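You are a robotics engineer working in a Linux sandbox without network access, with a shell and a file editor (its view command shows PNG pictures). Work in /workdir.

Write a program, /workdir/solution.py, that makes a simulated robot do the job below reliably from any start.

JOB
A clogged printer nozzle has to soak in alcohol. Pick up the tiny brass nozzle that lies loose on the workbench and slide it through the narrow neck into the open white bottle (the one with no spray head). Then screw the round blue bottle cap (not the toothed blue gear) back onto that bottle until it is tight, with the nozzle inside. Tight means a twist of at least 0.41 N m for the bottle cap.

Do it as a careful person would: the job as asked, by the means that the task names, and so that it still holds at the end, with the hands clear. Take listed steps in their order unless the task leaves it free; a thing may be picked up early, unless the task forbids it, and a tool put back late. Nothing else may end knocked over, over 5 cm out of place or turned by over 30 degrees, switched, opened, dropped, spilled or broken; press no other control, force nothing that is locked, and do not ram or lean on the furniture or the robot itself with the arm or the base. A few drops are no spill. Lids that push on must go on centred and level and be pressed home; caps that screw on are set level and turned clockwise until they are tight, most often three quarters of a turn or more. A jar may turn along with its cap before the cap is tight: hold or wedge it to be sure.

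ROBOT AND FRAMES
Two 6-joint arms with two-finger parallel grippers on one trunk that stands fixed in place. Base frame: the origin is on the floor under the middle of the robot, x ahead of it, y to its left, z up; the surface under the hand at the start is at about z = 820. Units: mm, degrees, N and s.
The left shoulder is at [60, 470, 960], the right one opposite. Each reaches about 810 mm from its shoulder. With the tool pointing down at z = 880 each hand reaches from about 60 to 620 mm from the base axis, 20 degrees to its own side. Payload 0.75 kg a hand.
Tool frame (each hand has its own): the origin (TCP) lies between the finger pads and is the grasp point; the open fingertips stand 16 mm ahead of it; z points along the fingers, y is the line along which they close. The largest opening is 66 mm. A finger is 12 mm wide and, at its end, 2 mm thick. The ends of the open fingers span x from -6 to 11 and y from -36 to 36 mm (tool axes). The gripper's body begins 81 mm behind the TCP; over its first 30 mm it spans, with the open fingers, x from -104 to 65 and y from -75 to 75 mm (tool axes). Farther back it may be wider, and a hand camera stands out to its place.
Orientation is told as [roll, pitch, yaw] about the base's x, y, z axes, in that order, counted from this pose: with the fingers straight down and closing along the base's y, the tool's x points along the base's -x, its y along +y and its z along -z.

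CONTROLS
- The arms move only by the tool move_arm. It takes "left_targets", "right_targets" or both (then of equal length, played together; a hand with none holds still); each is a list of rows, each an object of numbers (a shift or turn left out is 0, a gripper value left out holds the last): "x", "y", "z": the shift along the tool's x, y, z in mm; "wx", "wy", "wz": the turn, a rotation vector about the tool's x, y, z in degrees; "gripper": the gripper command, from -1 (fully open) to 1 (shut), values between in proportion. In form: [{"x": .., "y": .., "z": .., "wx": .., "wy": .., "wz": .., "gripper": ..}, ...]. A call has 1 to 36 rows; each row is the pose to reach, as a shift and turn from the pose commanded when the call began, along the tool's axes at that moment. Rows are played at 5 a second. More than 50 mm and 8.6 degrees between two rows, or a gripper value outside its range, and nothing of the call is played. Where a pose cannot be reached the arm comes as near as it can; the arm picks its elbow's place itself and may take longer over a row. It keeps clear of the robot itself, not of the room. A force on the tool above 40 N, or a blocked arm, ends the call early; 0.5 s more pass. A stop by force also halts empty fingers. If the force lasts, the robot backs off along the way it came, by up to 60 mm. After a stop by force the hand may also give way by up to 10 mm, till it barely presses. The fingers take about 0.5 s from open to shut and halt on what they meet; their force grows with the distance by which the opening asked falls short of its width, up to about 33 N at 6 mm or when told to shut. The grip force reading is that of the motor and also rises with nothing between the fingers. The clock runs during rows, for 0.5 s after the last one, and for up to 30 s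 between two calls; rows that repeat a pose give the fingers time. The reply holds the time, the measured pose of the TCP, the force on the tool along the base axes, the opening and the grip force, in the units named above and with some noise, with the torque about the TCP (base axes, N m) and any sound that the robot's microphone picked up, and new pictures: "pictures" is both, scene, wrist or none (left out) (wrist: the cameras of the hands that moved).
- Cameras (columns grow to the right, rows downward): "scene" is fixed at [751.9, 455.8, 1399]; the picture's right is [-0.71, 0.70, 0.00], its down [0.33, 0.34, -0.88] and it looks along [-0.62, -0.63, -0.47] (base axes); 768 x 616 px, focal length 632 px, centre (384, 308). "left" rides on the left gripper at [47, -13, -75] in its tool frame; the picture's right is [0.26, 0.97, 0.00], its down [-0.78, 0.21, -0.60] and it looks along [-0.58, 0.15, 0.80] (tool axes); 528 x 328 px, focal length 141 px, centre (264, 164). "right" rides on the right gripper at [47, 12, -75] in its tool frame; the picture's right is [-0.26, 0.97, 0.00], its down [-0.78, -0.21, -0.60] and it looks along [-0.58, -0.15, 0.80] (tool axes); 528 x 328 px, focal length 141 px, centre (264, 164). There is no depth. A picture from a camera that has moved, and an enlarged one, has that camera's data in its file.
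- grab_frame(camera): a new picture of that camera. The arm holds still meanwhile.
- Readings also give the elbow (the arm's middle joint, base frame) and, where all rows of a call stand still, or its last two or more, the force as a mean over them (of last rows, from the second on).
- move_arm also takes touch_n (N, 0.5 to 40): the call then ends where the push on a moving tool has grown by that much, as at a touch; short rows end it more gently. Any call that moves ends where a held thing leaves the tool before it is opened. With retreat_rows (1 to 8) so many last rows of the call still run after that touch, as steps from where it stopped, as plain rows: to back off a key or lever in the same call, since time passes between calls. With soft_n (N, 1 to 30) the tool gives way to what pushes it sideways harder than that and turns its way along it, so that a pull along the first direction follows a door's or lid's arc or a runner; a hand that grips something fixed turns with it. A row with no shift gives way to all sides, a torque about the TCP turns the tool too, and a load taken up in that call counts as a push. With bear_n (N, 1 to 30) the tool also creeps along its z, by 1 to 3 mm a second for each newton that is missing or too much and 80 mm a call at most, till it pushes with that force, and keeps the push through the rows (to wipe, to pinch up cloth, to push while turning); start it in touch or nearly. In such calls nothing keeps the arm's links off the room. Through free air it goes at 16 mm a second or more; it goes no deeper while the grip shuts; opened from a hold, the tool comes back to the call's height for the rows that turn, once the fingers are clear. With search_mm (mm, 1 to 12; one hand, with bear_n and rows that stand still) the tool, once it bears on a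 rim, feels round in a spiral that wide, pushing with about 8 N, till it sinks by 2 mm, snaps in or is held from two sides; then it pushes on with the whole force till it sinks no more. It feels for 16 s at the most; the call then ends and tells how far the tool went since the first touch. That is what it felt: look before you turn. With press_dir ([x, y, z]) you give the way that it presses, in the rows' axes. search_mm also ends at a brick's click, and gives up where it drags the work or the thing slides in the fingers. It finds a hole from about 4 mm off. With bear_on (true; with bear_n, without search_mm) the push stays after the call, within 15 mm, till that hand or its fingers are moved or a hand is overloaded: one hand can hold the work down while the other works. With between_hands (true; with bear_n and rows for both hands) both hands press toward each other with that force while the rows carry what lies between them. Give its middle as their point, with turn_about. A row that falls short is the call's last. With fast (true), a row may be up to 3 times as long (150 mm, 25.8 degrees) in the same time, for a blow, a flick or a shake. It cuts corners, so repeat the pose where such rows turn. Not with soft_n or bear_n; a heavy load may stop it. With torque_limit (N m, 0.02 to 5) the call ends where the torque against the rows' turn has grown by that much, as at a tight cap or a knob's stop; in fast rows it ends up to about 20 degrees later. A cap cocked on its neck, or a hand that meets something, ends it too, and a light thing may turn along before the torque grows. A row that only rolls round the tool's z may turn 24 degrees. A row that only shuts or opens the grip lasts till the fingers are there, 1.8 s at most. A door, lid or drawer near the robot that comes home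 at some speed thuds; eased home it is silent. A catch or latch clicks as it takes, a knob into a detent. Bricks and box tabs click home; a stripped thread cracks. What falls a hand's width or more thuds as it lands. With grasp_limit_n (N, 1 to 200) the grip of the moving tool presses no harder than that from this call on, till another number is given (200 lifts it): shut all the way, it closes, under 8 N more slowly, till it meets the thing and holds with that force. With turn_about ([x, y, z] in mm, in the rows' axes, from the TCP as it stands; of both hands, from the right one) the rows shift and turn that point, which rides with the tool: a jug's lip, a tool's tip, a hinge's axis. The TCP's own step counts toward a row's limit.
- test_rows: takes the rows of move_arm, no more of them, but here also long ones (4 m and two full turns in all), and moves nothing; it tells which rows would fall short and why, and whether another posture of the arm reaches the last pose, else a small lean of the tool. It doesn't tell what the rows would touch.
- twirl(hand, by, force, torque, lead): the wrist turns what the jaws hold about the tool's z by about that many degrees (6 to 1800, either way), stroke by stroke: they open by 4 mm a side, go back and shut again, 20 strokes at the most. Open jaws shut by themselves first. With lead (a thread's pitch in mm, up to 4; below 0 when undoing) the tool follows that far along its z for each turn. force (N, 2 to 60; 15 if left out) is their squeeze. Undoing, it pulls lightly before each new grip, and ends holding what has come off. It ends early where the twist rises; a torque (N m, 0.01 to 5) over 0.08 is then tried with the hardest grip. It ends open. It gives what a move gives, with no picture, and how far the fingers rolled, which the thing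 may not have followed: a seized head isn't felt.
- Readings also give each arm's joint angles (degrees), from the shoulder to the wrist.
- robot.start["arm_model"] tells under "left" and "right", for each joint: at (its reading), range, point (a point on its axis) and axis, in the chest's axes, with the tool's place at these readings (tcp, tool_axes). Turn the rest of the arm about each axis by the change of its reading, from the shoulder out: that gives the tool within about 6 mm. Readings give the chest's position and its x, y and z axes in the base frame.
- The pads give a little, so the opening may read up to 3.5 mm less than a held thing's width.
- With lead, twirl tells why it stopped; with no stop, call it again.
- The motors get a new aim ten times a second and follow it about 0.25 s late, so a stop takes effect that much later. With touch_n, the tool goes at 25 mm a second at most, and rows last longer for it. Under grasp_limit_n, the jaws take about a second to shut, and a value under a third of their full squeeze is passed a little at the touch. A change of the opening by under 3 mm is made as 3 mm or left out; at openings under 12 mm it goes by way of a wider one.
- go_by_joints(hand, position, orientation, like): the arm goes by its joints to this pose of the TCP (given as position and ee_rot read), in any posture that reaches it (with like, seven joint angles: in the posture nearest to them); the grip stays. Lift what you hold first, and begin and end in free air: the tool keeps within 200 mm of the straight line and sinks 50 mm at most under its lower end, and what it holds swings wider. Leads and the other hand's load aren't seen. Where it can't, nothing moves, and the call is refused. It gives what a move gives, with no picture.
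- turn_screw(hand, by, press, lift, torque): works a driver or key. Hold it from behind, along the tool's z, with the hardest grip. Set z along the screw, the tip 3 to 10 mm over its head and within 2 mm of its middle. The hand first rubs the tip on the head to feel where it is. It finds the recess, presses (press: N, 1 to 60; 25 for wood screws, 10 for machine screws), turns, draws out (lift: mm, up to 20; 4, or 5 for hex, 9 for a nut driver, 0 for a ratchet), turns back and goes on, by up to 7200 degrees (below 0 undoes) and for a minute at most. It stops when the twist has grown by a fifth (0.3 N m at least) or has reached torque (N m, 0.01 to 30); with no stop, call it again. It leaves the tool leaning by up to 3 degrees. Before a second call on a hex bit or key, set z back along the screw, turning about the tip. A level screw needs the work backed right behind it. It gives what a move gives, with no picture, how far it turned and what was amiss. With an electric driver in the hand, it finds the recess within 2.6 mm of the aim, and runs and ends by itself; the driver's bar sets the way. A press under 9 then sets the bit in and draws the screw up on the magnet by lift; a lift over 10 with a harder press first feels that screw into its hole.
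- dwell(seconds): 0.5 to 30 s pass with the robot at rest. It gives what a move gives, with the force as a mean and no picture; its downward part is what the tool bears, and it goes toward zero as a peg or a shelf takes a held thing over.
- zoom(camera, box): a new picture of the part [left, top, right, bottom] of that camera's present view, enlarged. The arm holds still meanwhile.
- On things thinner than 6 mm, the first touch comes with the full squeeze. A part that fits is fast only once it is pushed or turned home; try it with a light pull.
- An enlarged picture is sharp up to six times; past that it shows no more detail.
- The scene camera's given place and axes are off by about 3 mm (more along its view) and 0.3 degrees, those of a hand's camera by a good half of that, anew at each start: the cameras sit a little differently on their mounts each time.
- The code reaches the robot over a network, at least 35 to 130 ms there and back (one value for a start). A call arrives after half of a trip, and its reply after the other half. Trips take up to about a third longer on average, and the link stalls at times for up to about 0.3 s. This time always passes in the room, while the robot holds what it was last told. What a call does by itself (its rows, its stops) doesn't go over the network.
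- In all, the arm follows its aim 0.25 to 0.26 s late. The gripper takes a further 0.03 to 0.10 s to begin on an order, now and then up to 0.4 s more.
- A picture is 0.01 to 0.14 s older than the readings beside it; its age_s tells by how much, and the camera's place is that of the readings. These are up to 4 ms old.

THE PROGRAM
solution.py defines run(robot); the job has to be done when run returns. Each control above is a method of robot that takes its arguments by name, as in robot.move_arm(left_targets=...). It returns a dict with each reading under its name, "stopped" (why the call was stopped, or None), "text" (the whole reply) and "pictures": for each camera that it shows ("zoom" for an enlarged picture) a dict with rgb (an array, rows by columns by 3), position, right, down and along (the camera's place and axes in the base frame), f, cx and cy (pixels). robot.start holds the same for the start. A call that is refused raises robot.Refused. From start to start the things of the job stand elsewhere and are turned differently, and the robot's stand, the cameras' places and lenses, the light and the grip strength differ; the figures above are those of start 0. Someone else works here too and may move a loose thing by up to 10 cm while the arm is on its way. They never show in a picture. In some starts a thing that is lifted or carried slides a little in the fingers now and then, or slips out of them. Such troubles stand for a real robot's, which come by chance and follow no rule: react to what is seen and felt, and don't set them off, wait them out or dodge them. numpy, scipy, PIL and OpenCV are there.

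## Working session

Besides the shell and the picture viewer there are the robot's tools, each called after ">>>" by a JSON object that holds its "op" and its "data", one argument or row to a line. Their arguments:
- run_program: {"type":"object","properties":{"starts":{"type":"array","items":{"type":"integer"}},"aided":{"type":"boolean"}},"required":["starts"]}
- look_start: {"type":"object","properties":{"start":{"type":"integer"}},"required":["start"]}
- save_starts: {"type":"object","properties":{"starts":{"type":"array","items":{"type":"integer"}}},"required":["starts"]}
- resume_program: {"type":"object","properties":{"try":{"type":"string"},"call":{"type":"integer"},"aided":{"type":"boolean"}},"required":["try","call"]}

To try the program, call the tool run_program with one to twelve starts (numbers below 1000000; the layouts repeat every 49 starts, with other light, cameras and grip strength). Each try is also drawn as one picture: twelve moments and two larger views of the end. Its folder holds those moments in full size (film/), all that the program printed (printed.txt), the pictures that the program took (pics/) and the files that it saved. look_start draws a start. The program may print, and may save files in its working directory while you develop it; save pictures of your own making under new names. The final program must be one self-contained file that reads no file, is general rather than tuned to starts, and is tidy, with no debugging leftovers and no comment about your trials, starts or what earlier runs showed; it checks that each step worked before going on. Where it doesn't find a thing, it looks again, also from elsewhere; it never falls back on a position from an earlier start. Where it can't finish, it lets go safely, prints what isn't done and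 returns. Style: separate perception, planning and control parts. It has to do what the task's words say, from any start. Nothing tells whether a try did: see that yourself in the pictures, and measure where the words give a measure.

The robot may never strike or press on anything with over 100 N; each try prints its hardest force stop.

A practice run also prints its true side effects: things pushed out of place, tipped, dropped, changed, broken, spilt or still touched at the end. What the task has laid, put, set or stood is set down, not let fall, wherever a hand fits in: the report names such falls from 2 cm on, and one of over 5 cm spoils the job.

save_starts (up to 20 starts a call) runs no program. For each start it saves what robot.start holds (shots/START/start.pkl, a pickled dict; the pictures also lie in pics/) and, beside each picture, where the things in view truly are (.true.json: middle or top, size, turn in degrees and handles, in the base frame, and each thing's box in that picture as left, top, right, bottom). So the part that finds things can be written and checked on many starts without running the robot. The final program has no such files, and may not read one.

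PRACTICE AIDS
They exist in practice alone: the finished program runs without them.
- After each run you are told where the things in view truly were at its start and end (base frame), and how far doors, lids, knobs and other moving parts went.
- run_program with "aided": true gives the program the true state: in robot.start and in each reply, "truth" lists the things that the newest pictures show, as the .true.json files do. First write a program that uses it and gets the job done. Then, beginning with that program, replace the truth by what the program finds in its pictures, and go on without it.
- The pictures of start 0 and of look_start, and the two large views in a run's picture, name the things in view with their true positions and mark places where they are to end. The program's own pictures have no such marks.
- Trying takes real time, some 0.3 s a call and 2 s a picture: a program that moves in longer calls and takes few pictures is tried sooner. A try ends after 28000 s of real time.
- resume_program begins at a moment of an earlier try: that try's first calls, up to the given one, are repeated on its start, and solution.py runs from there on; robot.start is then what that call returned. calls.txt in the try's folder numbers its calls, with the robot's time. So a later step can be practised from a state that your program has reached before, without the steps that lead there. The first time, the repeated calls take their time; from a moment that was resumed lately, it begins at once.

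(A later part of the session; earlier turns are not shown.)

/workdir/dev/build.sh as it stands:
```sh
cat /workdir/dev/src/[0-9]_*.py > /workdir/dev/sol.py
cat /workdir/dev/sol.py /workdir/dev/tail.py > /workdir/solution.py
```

```bash
cd /workdir && cat dev/src/4_job.py dev/tail.py dev/t.py dev/dbg.py dev/mont.py dev/summ2.py
```

```text
# ======================================================================================
# The job
# ======================================================================================

CAP_SEAT_DEPTH, THREAD_PITCH = 10.0, 4.0
TIGHT_TWIST, AIMED_TWIST = 0.41, 0.52


class Search:
    """Finds the things: with each camera as it stands, and then from other places."""

    def __init__(self, cameras):
        self.cameras = cameras

    def views(self, order, free_arms, enlarged):
        for camera in order:
            yield camera, self.cameras.picture(camera)
        if enlarged:
            for picture in islice(self.cameras.sweep("scene"), 1, None):
                yield "scene", picture
        for arm in free_arms:
            for lookout in lookouts(arm.kinematics):
                arm.travel(lookout)
                for picture in islice(self.cameras.sweep(arm.side), None if enlarged else 1):
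                    yield arm.side, picture
                yield "scene", self.cameras.picture("scene")
            arm.travel(arm.home)

    def first_seen(self, views, guesses, see):
        for camera, picture in views:
            for guess in guesses(picture)[:3]:
                pose = see(camera, guess, 12.0)
                if pose is not None:
                    return pose
        return None

    def see_bottle(self, camera, guess, within, lowest=80.0):
        part = BOTTLE_PROFILE[BOTTLE_PROFILE[:, 0] >= lowest]
        part = np.vstack([(lowest, np.interp(lowest, *BOTTLE_PROFILE.T)), part])
        return fit_bottle(self.cameras.close_up(camera, hull_of(guess, part, within + 3)), guess, within)

    def see_cap(self, camera, guess, within):
        return fit_cap(self.cameras.close_up(camera, hull_of(guess, CAP_PROFILE, within + 5)), guess, within)

    def see_nozzle(self, camera, guess, within):
        return fit_nozzle(self.cameras.close_up(camera, hull_of(guess, NOZZLE_PROFILE, within + 8)), guess, within)

    def bottle(self, free_arms, last=None):
        found = last and self.see_bottle("scene", last, 15.0)
        found = found or self.first_seen(self.views(("scene", "left", "right"), free_arms, False),
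                                         bottle_guesses, self.see_bottle)
        if found is None:
            raise StepFailed("the open bottle was not found")
        return Pose(np.append(found.at(BAND_TOP)[:2], BENCH_Z), UP)

    def cap(self, free_arms):
        found = self.first_seen(self.views(("scene", "right", "left"), free_arms, False), cap_guesses, self.see_cap)
        if found is None:
            raise StepFailed("the cap was not found")
        return Pose(np.append(found.foot[:2], BENCH_Z), UP)

    def nozzle(self, views):
        def guesses(picture):
            return [Pose(np.append(middle[:2], BENCH_Z), UP) for _, middle, _ in nozzle_guesses(picture)]

        found = self.first_seen(views, guesses, self.see_nozzle)
        return found and replace(found, foot=np.append(found.foot[:2], BENCH_Z + (0 if found.upright else 3)))


class Job:
    def __init__(self, robot):
        link = Link(robot)
        self.left, self.right = Arm(link, "left"), Arm(link, "right")
        self.arms = (self.left, self.right)
        self.cameras = Cameras(link, self.arms)
        self.search = Search(self.cameras)
        self.bottle = None
        self.bottle_home = None

    def look(self, see, arm, pose, within, name):
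        """A thing's pose as this hand's camera sees it, close to where it was."""
        found = see(arm.side, pose, within) or see(arm.side, pose, within + 12)
        if found is None or found.upright != pose.upright:
            raise StepFailed(f"the {name} is not where it was")
        return found

    def home_in(self, arm, see, name, pose, goal_for, heights, tolerance):
        """Come down to a goal in stages, looking at the thing afresh at each. Gives its last pose."""
        pose = self.look(see, arm, pose, 25.0, name)
        for height in heights:
            arm.move(goal_for(pose).shifted(height * UP), pace=max(height / 2, 4), tolerance=0.8 + height / 15)
            pose = self.look(see, arm, pose, 4.0, name)
        for _ in range(3):
            goal = goal_for(pose).shifted(heights[-1] * UP)
            if length(goal.position - arm.tool.position) < tolerance:
                break
            arm.move(goal, pace=3.0, tolerance=0.6 * tolerance, tries=2)
            pose = self.look(see, arm, pose, 4.0, name)
        return pose

    # ---- The nozzle ----

    def put_nozzle_in(self):
        self.bottle = self.search.bottle(self.arms, self.bottle)
        nozzle = self.search.nozzle(self.search.views(("scene", "left", "right"), self.arms, True))
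        if nozzle is None:
            raise StepFailed("the nozzle was not found")
        plans = [(plan_nozzle_grasp(arm.kinematics, nozzle, self.bottle), arm) for arm in self.arms]
        (cost, rotation), arm = min(plans, key=lambda plan: plan[0][0])
        if not np.isfinite(cost):
            raise StepFailed("neither hand can get at the nozzle")
        held = self.pick_nozzle(arm, nozzle, rotation)
        self.drop_nozzle(arm, held)
        arm.travel(arm.home)
        if self.search.nozzle(self.search.views(("scene",), (), False)) is not None:
            raise StepFailed("the nozzle is on the bench again")

    def pick_nozzle(self, arm, nozzle, rotation):
        """Gives the nozzle's pose in the hand."""
        arm.grip(NOZZLE_OPENING)
        arm.travel(nozzle_grasp(nozzle, rotation).shifted(60 * UP))
        self.cameras.calibrate(arm)
        nozzle = self.home_in(arm, self.search.see_nozzle, "nozzle", nozzle,
                              lambda pose: nozzle_grasp(pose, rotation), (25, 8, 0), 1.3)
        held = arm.tool.held(nozzle)
        if not 3 < arm.grip(0) < 11:
            raise StepFailed("the fingers missed the nozzle")
        arm.move(arm.tool.shifted(40 * UP), pace=10.0, tries=1)
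        return self.nozzle_in_hand(arm, Pose(held.foot * [1, 0, 1], unit(held.axis * [1, 0, 1])))

    def nozzle_in_hand(self, arm, held):
        """Check that the hand still holds the nozzle, and see how."""
        if not 3 < arm.width < 11:
            raise StepFailed("the nozzle slipped out of the fingers")
        guess = arm.tool.holding(held)
        picture = self.cameras.close_up(arm.side, hull_of(guess, NOZZLE_PROFILE, 8.0))
        fit = fit_pose(picture, nozzle_edges, guess, 10.5, 4.0, lean=5.0, depth=2.0)
        return arm.tool.held(fit) if fit.quality > 0.5 else held

    def drop_nozzle(self, arm, held):
        arm.rise()
        self.bottle = self.search.bottle((), self.bottle)
        cost, rotation = plan_drop(drop_postures(arm.kinematics, self.bottle), held.axis)
        if not np.isfinite(cost):
            raise StepFailed("the hand cannot bring the nozzle over the bottle")
        arm.travel(nozzle_drop(self.bottle, held, rotation).shifted(40 * UP))
        held = self.nozzle_in_hand(arm, held)
        self.home_in(arm, self.see_neck, "bottle", self.bottle,
                     lambda pose: nozzle_drop(pose, held, rotation), (15, 0), 2.0)
        held = self.nozzle_in_hand(arm, held)
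        arm.grip(20)
        arm.move(arm.tool.shifted(30 * UP), pace=10.0, tries=1)
        place = arm.tool.holding(held)
        if shows_brass(self.cameras.close_up(arm.side, hull_of(place, NOZZLE_PROFILE, 8.0)), place):
            raise StepFailed("the nozzle is still in the hand")

    def see_neck(self, camera, guess, within):
        return self.search.see_bottle(camera, guess, within, lowest=135.0)

    # ---- The cap ----

    def screw_cap_on(self):
        held, clutter = self.take_cap()
        self.right.travel(next(lookouts(self.right.kinematics)))
        self.take_bottle()
        cost, place = plan_capping_place(self.left.kinematics, self.right.kinematics, self.bottle, clutter)
        if not np.isfinite(cost):
            raise StepFailed("there is no place where both hands can work on the bottle")
        self.carry_bottle(place)
        self.seat_cap(held)
        self.tighten()
        self.right.grip(CAP_OPENING)
        self.right.move(self.right.tool.shifted(30 * UP), pace=6.0, tries=1)
        self.right.travel(self.right.home)
        self.put_bottle_back()

    def clutter(self, cap):
        """The points of the bench that are not seen to be bare, but for those under the bottle and the cap."""
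        points = grid_on_bench(np.array([[150.0, -480.0], [650.0, 300.0]]), MAP_SPACING)
        free = bare_bench([self.cameras.picture(camera) for camera in ("scene", "right", "left")], points)
        for pose, radius in ((self.bottle, 45.0), (cap, 25.0)):
            free |= np.linalg.norm(level(points - pose.foot), axis=1) < radius
        return points[~free]

    def take_cap(self):
        """Take the cap from straight above. Gives its pose in the hand, and the clutter around."""
        arm = self.right
        self.bottle = self.search.bottle(self.arms, self.bottle)
        cap = self.search.cap(self.arms[::-1])
        arm.grip(CAP_OPENING)
        arm.travel(arm.kinematics.raised(cap_grasp(cap, aim(arm.kinematics.azimuth(cap.foot), 0))))
        clutter = self.clutter(cap)
        cost, rotation = plan_cap_grasp(arm.kinematics, cap, self.bottle, leaning=False)
        if cost > 4:
            cap = self.fetch_cap(cap, clutter)
            cost, rotation = plan_cap_grasp(arm.kinematics, cap, self.bottle, leaning=False)
        if not np.isfinite(cost):
            raise StepFailed("the hand cannot get at the cap from above")
        return self.pick_cap(cap, rotation), clutter

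    def fetch_cap(self, cap, clutter):
        """Move the cap into the open with a leaning hand. Gives its new pose."""
        arm = self.right
        cost, rotation = plan_cap_grasp(arm.kinematics, cap, self.bottle, leaning=True)
        if np.isfinite(cost):
            cost, shift = plan_cap_place(arm.kinematics, cap, self.bottle, rotation, clutter)
        if not np.isfinite(cost):
            raise StepFailed("the hand cannot get at the cap")
        self.pick_cap(cap, rotation)
        place = self.grasped_at.shifted(shift)
        arm.move(place.shifted(20 * UP), pace=15.0, tolerance=2.0)
        arm.move(place.shifted(5 * UP), pace=5.0, tolerance=1.5)
        arm.press(place.shifted(-2 * UP))
        arm.grip(CAP_OPENING)
        return Pose(cap.foot + shift, UP)

    def pick_cap(self, cap, rotation):
        arm = self.right
        arm.travel(cap_grasp(cap, rotation).shifted(60 * UP))
        self.cameras.calibrate(arm)
        cap = self.home_in(arm, self.search.see_cap, "cap", cap, lambda pose: cap_grasp(pose, rotation), (25, 8, 0), 1.0)
        held, self.grasped_at = arm.tool.held(cap), arm.tool
        if not 27 < arm.grip(0) < 34:
            raise StepFailed("the fingers missed the cap")
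        arm.move(arm.tool.shifted(25 * UP), pace=8.0, tries=1)
        held = replace(held, foot=held.foot * [1, 0, 1])
        return self.cap_in_hand(self.cameras.close_up(arm.side, hull_of(arm.tool.holding(held), CAP_PROFILE, 8.0)), held)

    def cap_in_hand(self, picture, held):
        """Check that the hand still holds the cap, and see how."""
        arm = self.right
        if not 27 < arm.width < 34:
            raise StepFailed("the cap slipped out of the fingers")
        fit = fit_pose(picture, cap_edges, arm.tool.holding(held), CAP_HEIGHT / 2, 4.0, lean=3.0, depth=5.0)
        if fit.quality < 0.5:
            raise StepFailed("the cap does not show in the hand")
        return arm.tool.held(fit)

    def see_cap_and_neck(self, held, bottle, within):
        """The cap's pose in the hand and the bottle's pose, from one picture."""
        arm = self.right
        points = np.vstack([hull_of(arm.tool.holding(held), CAP_PROFILE, 4.0),
                            hull_of(bottle, BOTTLE_PROFILE[BOTTLE_PROFILE[:, 0] >= 120], within + 2)])
        picture = self.cameras.close_up(arm.side, points)
        held = self.cap_in_hand(picture, held)
        cap = arm.tool.holding(held)
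        picture.hide(hull_of(cap, CAP_PROFILE), 1.0 * picture.scale(cap.foot))
        bottle = fit_bottle(picture, bottle, within)
        if bottle is None:
            raise StepFailed("the neck does not show under the cap")
        return held, bottle

    def seat_cap(self, held):
        """Set the cap level on the neck, down to the start of the thread, with the wrist wound back."""
        arm = self.right
        bottle, rotation = self.bottle, aim(arm.kinematics.azimuth(self.bottle.foot), 0, -150)
        arm.travel(cap_over_neck(bottle, held, rotation).shifted(35 * UP))
        held, bottle = self.see_cap_and_neck(held, bottle, 25.0)
        for gap in (18, 9, 4, 4, 4):
            arm.move(cap_over_neck(bottle, held, rotation).shifted(gap * UP), pace=4.0, tolerance=0.3 + gap / 20)
            held, bottle = self.see_cap_and_neck(held, bottle, 3.0)
            goal = cap_over_neck(bottle, held, rotation)
            if gap == 4 and length(level(goal.position - arm.tool.position)) < 0.4:
                break
        arm.press(goal.shifted(-6 * UP))
        if goal.position[2] - arm.tool.position[2] < 3:
            arm.feel_for_opening()
        if goal.position[2] - arm.tool.position[2] < 3:
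            raise StepFailed("the cap did not go onto the neck")
        arm.press(Tool(np.append(arm.tool.position[:2], goal.position[2] - CAP_SEAT_DEPTH - 3), goal.rotation))
        if goal.position[2] - arm.tool.position[2] < CAP_SEAT_DEPTH - 3:
            raise StepFailed("the cap did not go down to the thread")

    def tighten(self):
        """Turn the cap clockwise till its twist, beyond the wrist's own friction, is as aimed or the fingers slip."""
        arm, turned, running, twists = self.right, 0.0, [], []
        while turned < 900:
            if arm.roll_angle > 150:
                self.wind_back()
            angle = 5.0 if twists else 20.0
            stopped = arm.roll(angle, THREAD_PITCH * angle / 360, **({} if twists else {"torque_limit": 0.45}))
            turned += angle
            friction = np.median(running) if running else 0.07
            if not 26 < arm.width < 34:
                raise StepFailed("the fingers came off the cap")
            if not twists and not stopped and arm.twist < friction + 0.12:
                running.append(arm.twist)
                continue
            twists.append(arm.twist - friction)
            if twists[-1] >= AIMED_TWIST or len(twists) > 5 and max(twists[-4:]) < max(twists[:-4]) + 0.02:
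                break
        if max(twists, default=0) < TIGHT_TWIST:
            raise StepFailed("the cap did not get tight")
        return max(twists)

    def wind_back(self):
        """Let go of the cap, turn the wrist back and take hold again."""
        arm = self.right
        arm.move(arm.tool, tries=1, learn=False)
        arm.grip(44)
        arm.roll(-150)
        arm.roll(-120)
        arm.grip(0)

    # ---- The bottle ----

    def take_bottle(self):
        """Come down over the neck with the open left hand, and grip the body."""
        arm = self.left
        self.bottle = self.search.bottle((arm,), self.bottle)
        azimuth = arm.kinematics.azimuth(self.bottle.foot)
        arm.grip(FULL_OPENING)
        above = bottle_grasp(self.bottle, azimuth).shifted(80 * UP)
        arm.travel(above.shifted(-70 * level(above.rotation[:, 2])))
        bottle = self.home_in(arm, self.search.see_bottle, "bottle", self.bottle,
                              lambda pose: bottle_grasp(pose, azimuth), (80, 50, 30), 1.0)
        arm.press(bottle_grasp(bottle, azimuth), pace=4.0)
        if abs(arm.tool.position[2] - bottle_grasp(bottle, azimuth).position[2]) > 6:
            raise StepFailed("the fingers did not get down beside the bottle")
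        self.bottle_home = arm.tool
        if not 57 < arm.grip(0) < 65.5:
            raise StepFailed("the fingers did not close on the bottle")
        self.bottle = Pose(np.append(arm.tool.point(BOTTLE_GRIP)[:2], BENCH_Z), UP)

    def carry_bottle(self, place):
        """Move the bottle, just clear of the bench, and stand it down flat without leaving it."""
        arm, start = self.left, self.left.tool
        if length(level(place - self.bottle.foot)) < 15:
            return
        swung = turn([0, 0, arm.kinematics.azimuth(place) - arm.kinematics.azimuth(self.bottle.foot)])
        goal = Tool(place + swung @ (start.position - self.bottle.foot), swung @ start.rotation)
        arm.move(start.shifted(10 * UP), pace=3.0, tolerance=2.5, tries=5)
        arm.move(goal.shifted(10 * UP), pace=8.0, tolerance=2.0, tries=2)
        arm.press(goal.shifted(-3 * UP))
        self.bottle = Pose(np.append(arm.tool.point(BOTTLE_GRIP)[:2], BENCH_Z), UP)

    def put_bottle_back(self):
        arm = self.left
        self.carry_bottle(np.append(self.bottle_home.point(BOTTLE_GRIP)[:2], BENCH_Z))
        arm.move(arm.tool, tries=1, learn=False)
        arm.grip(FULL_OPENING)
        arm.press(arm.tool.shifted(40 * UP), pace=4.0)
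        arm.move(arm.tool.shifted(45 * UP), tries=1)
        arm.move(arm.tool.shifted(-70 * level(arm.tool.rotation[:, 2])), tries=1)
        arm.travel(arm.home)


def run(robot):
    job = Job(robot)
    try:
        job.put_nozzle_in()
        job.screw_cap_on()
    except StepFailed as failure:
        print(f"Not done: {failure}.")


# ---------------- development wrapper (not part of the final file) ----------------
import sys as _sys, pickle as _pickle, os as _os, functools as _ft, traceback as _tb, time as _time
np.set_printoptions(precision=1, suppress=True, linewidth=220)
_LOG = open('log.txt', 'w', buffering=1)
_S = dict(n=0, t=0, calls=0, truth={}, fits=[], depth=0)
def _log(*a): print('[%5.1f c%d]' % (_S['t'], _S['calls']), '  ' * _S['depth'], *a, file=_LOG)
def _fmt(x):
    if isinstance(x, Pose): return 'Pose(%s %s q%.2f)' % (x.foot, (x.axis * 57.3), x.quality)
    if isinstance(x, Tool): return 'Tool(%s z%s)' % (x.position, x.rotation[:, 2] * 57.3)
    if isinstance(x, Arm): return x.side
    if isinstance(x, (tuple, list)): return '(' + ', '.join(_fmt(y) for y in x[:4]) + ')'
    if isinstance(x, np.ndarray): return str(x) if x.size <= 6 else ('R[z%s x%s]' % (x[:, 2] * 57.3, x[:, 0] * 57.3) if x.shape == (3, 3) else 'arr')
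    if isinstance(x, (float, np.floating)): return '%.2f' % x
    if isinstance(x, (str, int, bool)) or x is None: return str(x)
    return '.'
class _Robot:
    def __init__(s, r): s._r = r; s.start = r.start; s.Refused = r.Refused
    def __getattr__(s, name):
        def call(**kw):
            r = getattr(s._r, name)(**kw); _S['calls'] += 1; _S['t'] = r.get('t', _S['t'])
            for t in r.get('truth') or []:
                if t['name'] in ('alcohol bottle', 'bottle cap', 'brass nozzle'):
                    now = (t['centre'], t.get('tilt'), t.get('yaw'))
                    if name in ('zoom', 'grab_frame') and _S['truth'].get(t['name']) != now: _S['truth'][t['name']] = now; _log('   TRUE', t['name'], *now)
            for l in r.get('text', '').split('\n'):
                if l.startswith(('heard', 'stopped', 'the right tool', 'the left tool')) or 'short' in l: _log('   TEXT', l[:200])
            return r
        return call
def _wrap(owner, name, enter=False, extra=None):
    f = getattr(owner, name) if not isinstance(owner, dict) else owner[name]
    @_ft.wraps(f)
    def g(*a, **k):
        if enter: _log('>', name, *[_fmt(x) for x in a if _fmt(x) != '.']); _S['depth'] += 1
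        try: r = f(*a, **k)
        except StepFailed as e:
            if enter: _log('!!', name, e)
            raise
        finally:
            if enter: _S['depth'] -= 1
        if extra: extra(a, k, r)
        elif not enter or r is not None: _log('=', name, _fmt(r))
        return r
    if isinstance(owner, dict): owner[name] = g
    else: setattr(owner, name, g)
def _keep(name):
    def extra(a, k, r):
        p = a[0]; _S['n'] += 1
        d = dict(p.__dict__); d['rgb'] = cv2.imencode('.png', p.rgb.astype(np.uint8))[1]; d['hidden'] = np.packbits(p.hidden)
        conv = lambda x: ('Pose', x.foot, x.axis, x.quality) if isinstance(x, Pose) else ('Tool', x.position, x.rotation) if isinstance(x, Tool) else x.__name__ if callable(x) else x
        _S['fits'].append((name, d, [conv(x) for x in a[1:]], k, conv(r)))
        _log('=', name, '#%d' % (_S['n'] - 1), 'scene' if p.size[0] > 600 else 'hand', _fmt(r),
             *(['moved', r.at(r.axis[2] > 0.7 and name == 'fit_bottle' and 170 or 8) - a[1].at(name == 'fit_bottle' and 170 or 8)] if isinstance(r, Pose) and isinstance(a[1], Pose) else []))
    return extra
for _n in ('fit_bottle', 'fit_cap', 'fit_nozzle', 'camera_offset'): _wrap(globals(), _n, extra=_keep(_n))
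_fit_pose = fit_pose
def fit_pose(*a, **k):
    r = _fit_pose(*a, **k)
    if _sys._getframe(1).f_code.co_name in ('nozzle_in_hand', 'cap_in_hand'): _keep('fit_pose')(a, k, r)
    return r
for _n in [n for n in globals() if n.startswith('plan_') and n != 'plan_drop']: _wrap(globals(), _n)
for _n in [n for n in vars(Job) if callable(getattr(Job, n)) and not n.startswith('_') and n not in ('look', 'see_neck', 'home_in', 'see_cap_and_neck', 'cap_in_hand', 'nozzle_in_hand', 'clutter')]: _wrap(Job, _n, enter=True)
for _n in ('cap_in_hand', 'nozzle_in_hand'): _wrap(Job, _n)
def _moved(a, k, r):
    sh, ro = a[0].tool.step_to(a[1]); _log('  move', a[0].side[0], 'to', a[1].position, 'err', a[0].tool.position - a[1].position, 'rot %.1f' % length(ro), 'w', a[0].width, 'q', a[0].joints.round())
_wrap(Arm, 'move', extra=_moved)
_wrap(Arm, 'grip', extra=lambda a, k, r: _log('  grip', a[0].side[0], a[1], '->', r, 'force', a[0].reading('grip_force')))
_wrap(Arm, 'feel_for_opening', extra=lambda a, k, r: _log('  felt', _fmt(a[0].tool)))
_wrap(Arm, 'roll', extra=lambda a, k, r: _log('  roll', a[1], 'at %.0f' % a[0].roll_angle, 'twist %.2f' % a[0].twist, _fmt(a[0].tool), 'w', a[0].width, 'LM', a[0].link.readings['left_moment'][2], r or ''))
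_run = run
def run(robot):
    t0 = _time.process_time()
    try: _run(_Robot(robot))
    except Exception: _log(_tb.format_exc()); print(_tb.format_exc()[-600:])
    _pickle.dump(_S['fits'], open('fits.pkl', 'wb')); _log('cpu', _time.process_time() - t0)
from dbg import *
from lib import rot_of
import time
np.set_printoptions(precision=0)
for i in range(35):
    s,T=start(i); K=[Kinematics(s,x) for x in ('left','right')]
    n=Pose(np.r_[T['brass nozzle']['centre'][:2],820.],UP); b=Pose(np.r_[T['alcohol bottle']['centre'][:2],820.],UP)
    t0=time.time(); out=[]
    for k in K:
        c,R=plan_nozzle_grasp(k,n,b)
        if R is None or not np.isfinite(c): out.append('-'); continue
        c2,R2=plan_drop(drop_postures(k,b),n.axis@R)
        f=lambda R,p: '(%d,%d)'%(round(azimuth_of(R[:,2])-k.azimuth(p)),round(angle_between(R[:,2],-UP)))
        out.append('%.1f %s %s'%(c,f(R,n.foot),f(R2,b.foot)))
    cc=''
    if 'bottle cap' in T:
        cap=Pose(np.r_[T['bottle cap']['centre'][:2],820.],UP); c,R=plan_cap_grasp(K[1],cap,b,False); cc='cap %.1f'%c
        if c>4:
            c,R=plan_cap_grasp(K[1],cap,b,True); cc+=' lean %.1f %s'%(c,f(R,cap.foot)); cc+=str(plan_cap_place(K[1],cap,b,R,np.zeros((1,3))))
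    c,pl=plan_capping_place(K[0],K[1],b,np.zeros((1,3)))
    print(i,out,cc,'spot %.1f'%c,pl,'hold %.1f'%K[0].strain(bottle_grasp(b,K[0].azimuth(b.foot))),round(time.time()-t0,1))
import sys; sys.path.insert(0,'/workdir/dev')
import numpy as np, cv2, pickle, json
import sol
from sol import *
np.set_printoptions(precision=2,suppress=True,linewidth=200)
def start(i):
    s=pickle.load(open(f'/workdir/shots/{i}/start.pkl','rb')); T={}
    for c in ['scene','left','right']:
        for t in json.load(open(f'/workdir/shots/{i}/pics/000_{c}.true.json'))['things']: T.setdefault(t['name'],t)
    return s,T
def loadpic(path):
    p=json.load(open(path[:-4]+'.json')); p['rgb']=cv2.imread(path)[:,:,::-1].copy(); return p
def overlay(pic, items, size=520, hidden=None, box=None):
    allp=[visible_edges(pic,m,pose,hidden) for m,pose in items]
    P=np.vstack([a[3] for a in allp]) if allp else np.zeros((0,2))
    if box is None:
        if len(P)==0: P=np.array([[0,0],pic.size-1.])
        lo,hi=P.min(0),P.max(0); c=(lo+hi)/2; h=max((hi-lo).max()*0.62,12)
    else: c,h=np.array(box[:2]),box[2]
    k=size/(2*h)
    M=np.array([[k,0,size/2-k*c[0]],[0,k,size/2-k*c[1]]])
    im=cv2.warpAffine(np.ascontiguousarray(pic.rgb[:,:,::-1]).astype(np.uint8),M,(size,size),flags=cv2.INTER_CUBIC)
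    for (m,pose),(points,normals,kinds,pixels) in zip(items,allp):
        if len(points)==0: continue
        fin=max(2.0,0.6*float(pic.scale(pose.foot)))
        f,w=measure_edges(pic,pixels,unit(normals@pic.axes[:2].T),kinds,fin)
        for p,a,b in zip(pixels,f,w):
            u=M@np.r_[p,1]
            col=(0,255,0) if b>0.3 and abs(a)<0.55*fin else ((0,200,255) if b>0.3 else (0,0,255))
            cv2.circle(im,(int(u[0]*8),int(u[1]*8)),11,col,-1,cv2.LINE_AA,3)
    return im
import sys,cv2,numpy as np
def mont(paths,out,cols=3,scale=1.0,labels=None):
    ims=[]
    for i,p in enumerate(paths):
        im=cv2.imread(p) if isinstance(p,str) else p.copy()
        if scale!=1: im=cv2.resize(im,None,fx=scale,fy=scale,interpolation=cv2.INTER_AREA if scale<1 else cv2.INTER_CUBIC)
        lab=labels[i] if labels else (p[-28:] if isinstance(p,str) else str(i))
        cv2.putText(im,str(lab),(4,14),cv2.FONT_HERSHEY_SIMPLEX,0.5,(0,0,0),3);cv2.putText(im,str(lab),(4,14),cv2.FONT_HERSHEY_SIMPLEX,0.5,(0,255,255),1)
        ims.append(im)
    h=max(i.shape[0] for i in ims);w=max(i.shape[1] for i in ims)
    rows=(len(ims)+cols-1)//cols
    M=np.zeros((rows*h,cols*w,3),np.uint8)
    for k,im in enumerate(ims):
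        r,c=divmod(k,cols);M[r*h:r*h+im.shape[0],c*w:c*w+im.shape[1]]=im
    cv2.imwrite(out,M)
if __name__=='__main__':
    mont(sys.argv[4:],sys.argv[1],int(sys.argv[2]),float(sys.argv[3]))
import json, os, numpy as np
np.set_printoptions(precision=0,suppress=True,linewidth=200)
SL=np.array([60,470]);SR=np.array([60,-470])
names=set()
for i in range(35):
    T={}
    for c in ['scene','left','right']:
        for t in json.load(open(f'shots/{i}/pics/000_{c}.true.json'))['things']: T.setdefault(t['name'],t)
    names|=set(T)
    g=lambda n: np.array(T[n]['centre'][:2]) if n in T else np.array([np.nan]*2)
    n,b,c,s=g('brass nozzle'),g('alcohol bottle'),g('bottle cap'),g('alcohol spray bottle')
    d=lambda a,b: np.linalg.norm(a-b)
    others=sorted((d(n,g(k)),k) for k in T if k not in('brass nozzle','alcohol bottle') and 'goal' not in k and 'centre' in T[k])
    print(i,'n',n,'L%d R%d'%(d(n,SL),d(n,SR)),'b',b,'L%d R%d'%(d(b,SL),d(b,SR)),'c',c,'R%.0f'%d(c,SR),'s',s,'nb %d bc %.0f ns %.0f bs %.0f'%(d(n,b),d(b,c),d(n,s),d(b,s)),'%d %s'%others[0], g('test cube'))
print(names)
for k in ['alcohol spray bottle','sponge','sanding block','test cube']: print(T.get(k))
```

```bash
cd /workdir && sh dev/build.sh && python dev/summ2.py | cut -c1-170
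```

```text
0 n [375. 156.] L444 R700 b [284. 102.] L430 R614 c [nan nan] Rnan s [nan nan] nb 105 bc nan ns nan bs nan 127 test cube [319. 270.]
1 n [326.  66.] L483 R598 b [447.  88.] L543 R679 c [ 410. -270.] R403 s [nan nan] nb 122 bc 360 ns nan bs nan 156 test cube [430. 183.]
2 n [447. 340.] L408 R897 b [304.  39.] L495 R564 c [nan nan] Rnan s [nan nan] nb 333 bc nan ns nan bs nan 67 test cube [380. 341.]
3 n [363.  63.] L507 R613 b [433.  96.] L528 R677 c [ 410. -170.] R461 s [nan nan] nb 77 bc 267 ns nan bs nan 229 test cube [430. 283.]
4 n [262. 100.] L421 R604 b [383.  53.] L527 R614 c [nan nan] Rnan s [600.  20.] nb 129 bc nan ns 347 bs 219 142 test cube [338. 220.]
5 n [466. 373.] L417 R935 b [391.  45.] L538 R612 c [nan nan] Rnan s [nan nan] nb 336 bc nan ns nan bs nan 86 test cube [380. 360.]
6 n [384. 169.] L442 R716 b [444. -29.] L629 R584 c [ 360. -170.] R424 s [nan nan] nb 206 bc 164 ns nan bs nan 72 test cube [380. 241.]
7 n [334. 111.] L451 R642 b [399.  69.] L525 R636 c [nan nan] Rnan s [nan nan] nb 77 bc nan ns nan bs nan 209 test cube [430. 297.]
8 n [491. 161.] L530 R764 b [455.  98.] L542 R691 c [360. -70.] R500 s [600.  70.] nb 72 bc 193 ns 142 bs 148 110 test cube [473. 270.]
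9 n [371. 217.] L400 R754 b [304. -16.] L543 R515 c [ 360. -220.] R391 s [600. -80.] nb 242 bc 212 ns 375 bs 303 45 test cube [380. 262.]
10 n [481. 119.] L548 R723 b [516.  -1.] L655 R654 c [410. -70.] R532 s [nan nan] nb 125 bc 126 ns nan bs nan 163 spray bottle trigger [nan nan]
11 n [352. 106.] L466 R645 b [411.  22.] L569 R604 c [360. -70.] R500 s [600.  70.] nb 102 bc 105 ns 251 bs 195 176 bottle cap [428. 270.]
12 n [339. 130.] L439 R661 b [474. -49.] L663 R590 c [360. -70.] R500 s [nan nan] nb 224 bc 116 ns nan bs nan 188 test cube [465. 270.]
13 n [332. 293.] L324 R810 b [364. 153.] L439 R693 c [nan nan] Rnan s [nan nan] nb 143 bc nan ns nan bs nan 84 test cube [380. 363.]
14 n [399.  60.] L531 R629 b [421. -64.] L644 R543 c [ 360. -170.] R424 s [nan nan] nb 125 bc 122 ns nan bs nan 203 spray bottle trigger [nan nan]
15 n [284. 257.] L309 R760 b [412.  21.] L570 R604 c [ 360. -170.] R424 s [nan nan] nb 268 bc 198 ns nan bs nan 117 test cube [380. 325.]
16 n [267.  93.] L430 R599 b [430.  72.] L543 R656 c [360. -70.] R500 s [600.  70.] nb 164 bc 158 ns 334 bs 170 187 test cube [328. 270.]
17 n [292.  45.] L484 R564 b [431.  -7.] L604 R593 c [ 410. -170.] R461 s [nan nan] nb 148 bc 164 ns nan bs nan 125 test cube [304. 170.]
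18 n [473. 333.] L435 R902 b [356.  73.] L495 R618 c [nan nan] Rnan s [nan nan] nb 285 bc nan ns nan bs nan 100 test cube [380. 372.]
19 n [387. 159.] L451 R708 b [527. -26.] L681 R644 c [nan nan] Rnan s [nan nan] nb 232 bc nan ns nan bs nan 63 test cube [369. 220.]
20 n [337. 278.] L337 R797 b [329.  53.] L496 R588 c [nan nan] Rnan s [600.  70.] nb 225 bc nan ns 335 bs 272 55 test cube [380. 313.]
21 n [290. 273.] L302 R777 b [500. -20.] L658 R629 c [ 360. -120.] R461 s [nan nan] nb 360 bc 172 ns nan bs nan 90 test cube [380. 277.]
22 n [390. 102.] L494 R660 b [494. -47.] L675 R606 c [nan nan] Rnan s [nan nan] nb 181 bc nan ns nan bs nan 118 test cube [378. 220.]
23 n [382.   3.] L567 R572 b [446. -95.] L684 R538 c [ 360. -170.] R424 s [nan nan] nb 117 bc 114 ns nan bs nan 174 bottle cap [380. 232.]
24 n [393.  13.] L565 R586 b [382.  77.] L508 R634 c [ 360. -120.] R461 s [nan nan] nb 64 bc 198 ns nan bs nan 137 bottle cap [380. 177.]
25 n [304.  53.] L483 R577 b [394.  63.] L526 R629 c [nan nan] Rnan s [nan nan] nb 90 bc nan ns nan bs nan 173 test cube [350. 220.]
26 n [346. 239.] L367 R764 b [424.  20.] L578 R610 c [ 360. -120.] R461 s [nan nan] nb 232 bc 154 ns nan bs nan 311 spray bottle trigger [nan nan]
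27 n [292. 358.] L257 R859 b [465.  54.] L580 R662 c [nan nan] Rnan s [nan nan] nb 349 bc nan ns nan bs nan 88 test cube [380. 347.]
28 n [399. 105.] L498 R667 b [392.  34.] L548 R603 c [ 360. -170.] R424 s [nan nan] nb 71 bc 206 ns nan bs nan 82 test cube [449. 170.]
29 n [482. 172.] L516 R768 b [341. -42.] L584 R512 c [ 360. -120.] R461 s [nan nan] nb 256 bc 80 ns nan bs nan 136 test cube [380. 262.]
30 n [421. 266.] L414 R819 b [473. 154.] L520 R748 c [nan nan] Rnan s [nan nan] nb 123 bc nan ns nan bs nan 108 test cube [380. 366.]
31 n [395.  24.] L557 R596 b [311. -87.] L610 R457 c [ 360. -170.] R424 s [nan nan] nb 139 bc 96 ns nan bs nan 197 bottle cap [nan nan]
32 n [463. 238.] L465 R814 b [354.   5.] L550 R558 c [360. -70.] R500 s [nan nan] nb 257 bc 75 ns nan bs nan 43 test cube [434. 270.]
33 n [581. 232.] L572 R874 b [434.  89.] L533 R672 c [nan nan] Rnan s [nan nan] nb 205 bc nan ns nan bs nan 162 test cube [444. 320.]
34 n [414. 139.] L484 R704 b [379. -46.] L606 R530 c [ 460. -120.] R532 s [nan nan] nb 188 bc 110 ns nan bs nan 82 test cube [430. 220.]
{'printed panel', 'lamp neck', 'spray bottle trigger', 'caliper slider', 'brass nozzle', 'bottle cap', 'test cube', 'filament curl', 'lamp head', 'digital caliper', 'sand
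None
None
None
{'name': 'test cube', 'centre': [430.0, 220.0, 830.0], 'size': [20.0, 20.0, 20.0], 'yaw': -90.0, 'tilt': 0, 'foot_top_z': [820.0, 840.0], 'box': [286, 586, 313, 616]}
```

View /workdir/start0/pics/000_scene.png

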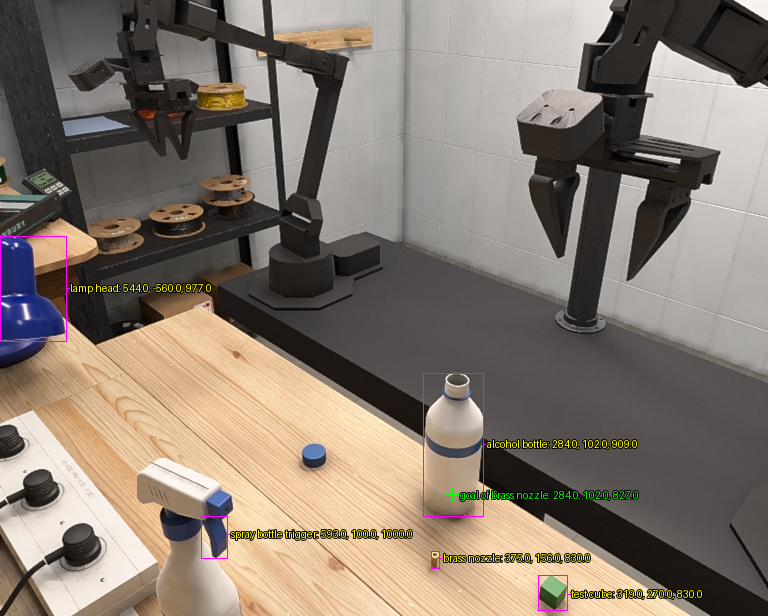

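>>> {"op": "run_program", "data": {
  "starts": [6],
  "aided": true
}}

```text
start 6: the program ran to its end; ended at 147 s after 128 calls; force stops 0; side effects: ipa was pushed out of place; ipa is still touched; ipa/cap is still touched; picture: runs/015_start6/film.png
truly, at the start (base frame, mm): brass nozzle middle [384.0, 169.0, 830.0], turned 12.0 degrees; alcohol bottle middle [444.0, -29.0, 909.0], turned -34.0 degrees; lamp head middle [544.0, -660.0, 977.0], turned to -0.0 degrees (shut 0.0, open 60.0); test cube middle [380.0, 241.0, 830.0], turned -90.0 degrees; spray bottle trigger middle [593.0, 0.0, 1000.0], turned to -0.0 degrees (shut 0.0, open 20.0); bottle cap middle [360.0, -170.0, 828.0], turned -90.0 degrees
truly, at the end (base frame, mm): alcohol bottle middle [372.0, -106.0, 909.0], turned -43.0 degrees; bottle cap middle [371.0, -106.0, 1005.0], turned 93.0 degrees; alcohol spray bottle middle [600.0, -30.0, 932.0], turned -76.0 degrees; spray bottle trigger middle [593.0, 0.0, 1000.0], turned to -0.0 degrees (shut 0.0, open 20.0); dryer plug middle [658.0, -195.0, 867.0], turned -90.0 degrees; sponge middle [585.0, 85.0, 836.0]; printer plug middle [658.0, -310.0, 867.0], turned -90.0 degrees; test cube middle [380.0, 241.0, 830.0], turned -90.0 degrees; sanding block middle [560.0, 195.0, 835.0], turned 22.0 degrees; lamp plug middle [658.0, -425.0, 867.0], turned -90.0 degrees; failed print middle [800.0, -80.0, 1110.0], turned 66.0 degrees; failed print middle [760.0, 85.0, 830.0], turned -75.0 degrees
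truly, parts that move: lamp head turns from 0 (shut) to 60 (open) degrees: -0 at the start, -0 to -0 on the way, -0 at the end; spray bottle trigger turns from 0 (shut) to 20 (open) degrees: -0 at the start, -0 to -0 on the way, -0 at the end; caliper slider slides from 0 (shut) to 130 (open) mm: -0 at the start, -0 to -0 on the way, -0 at the end
Not done: the cap did not go down to the thread.
```

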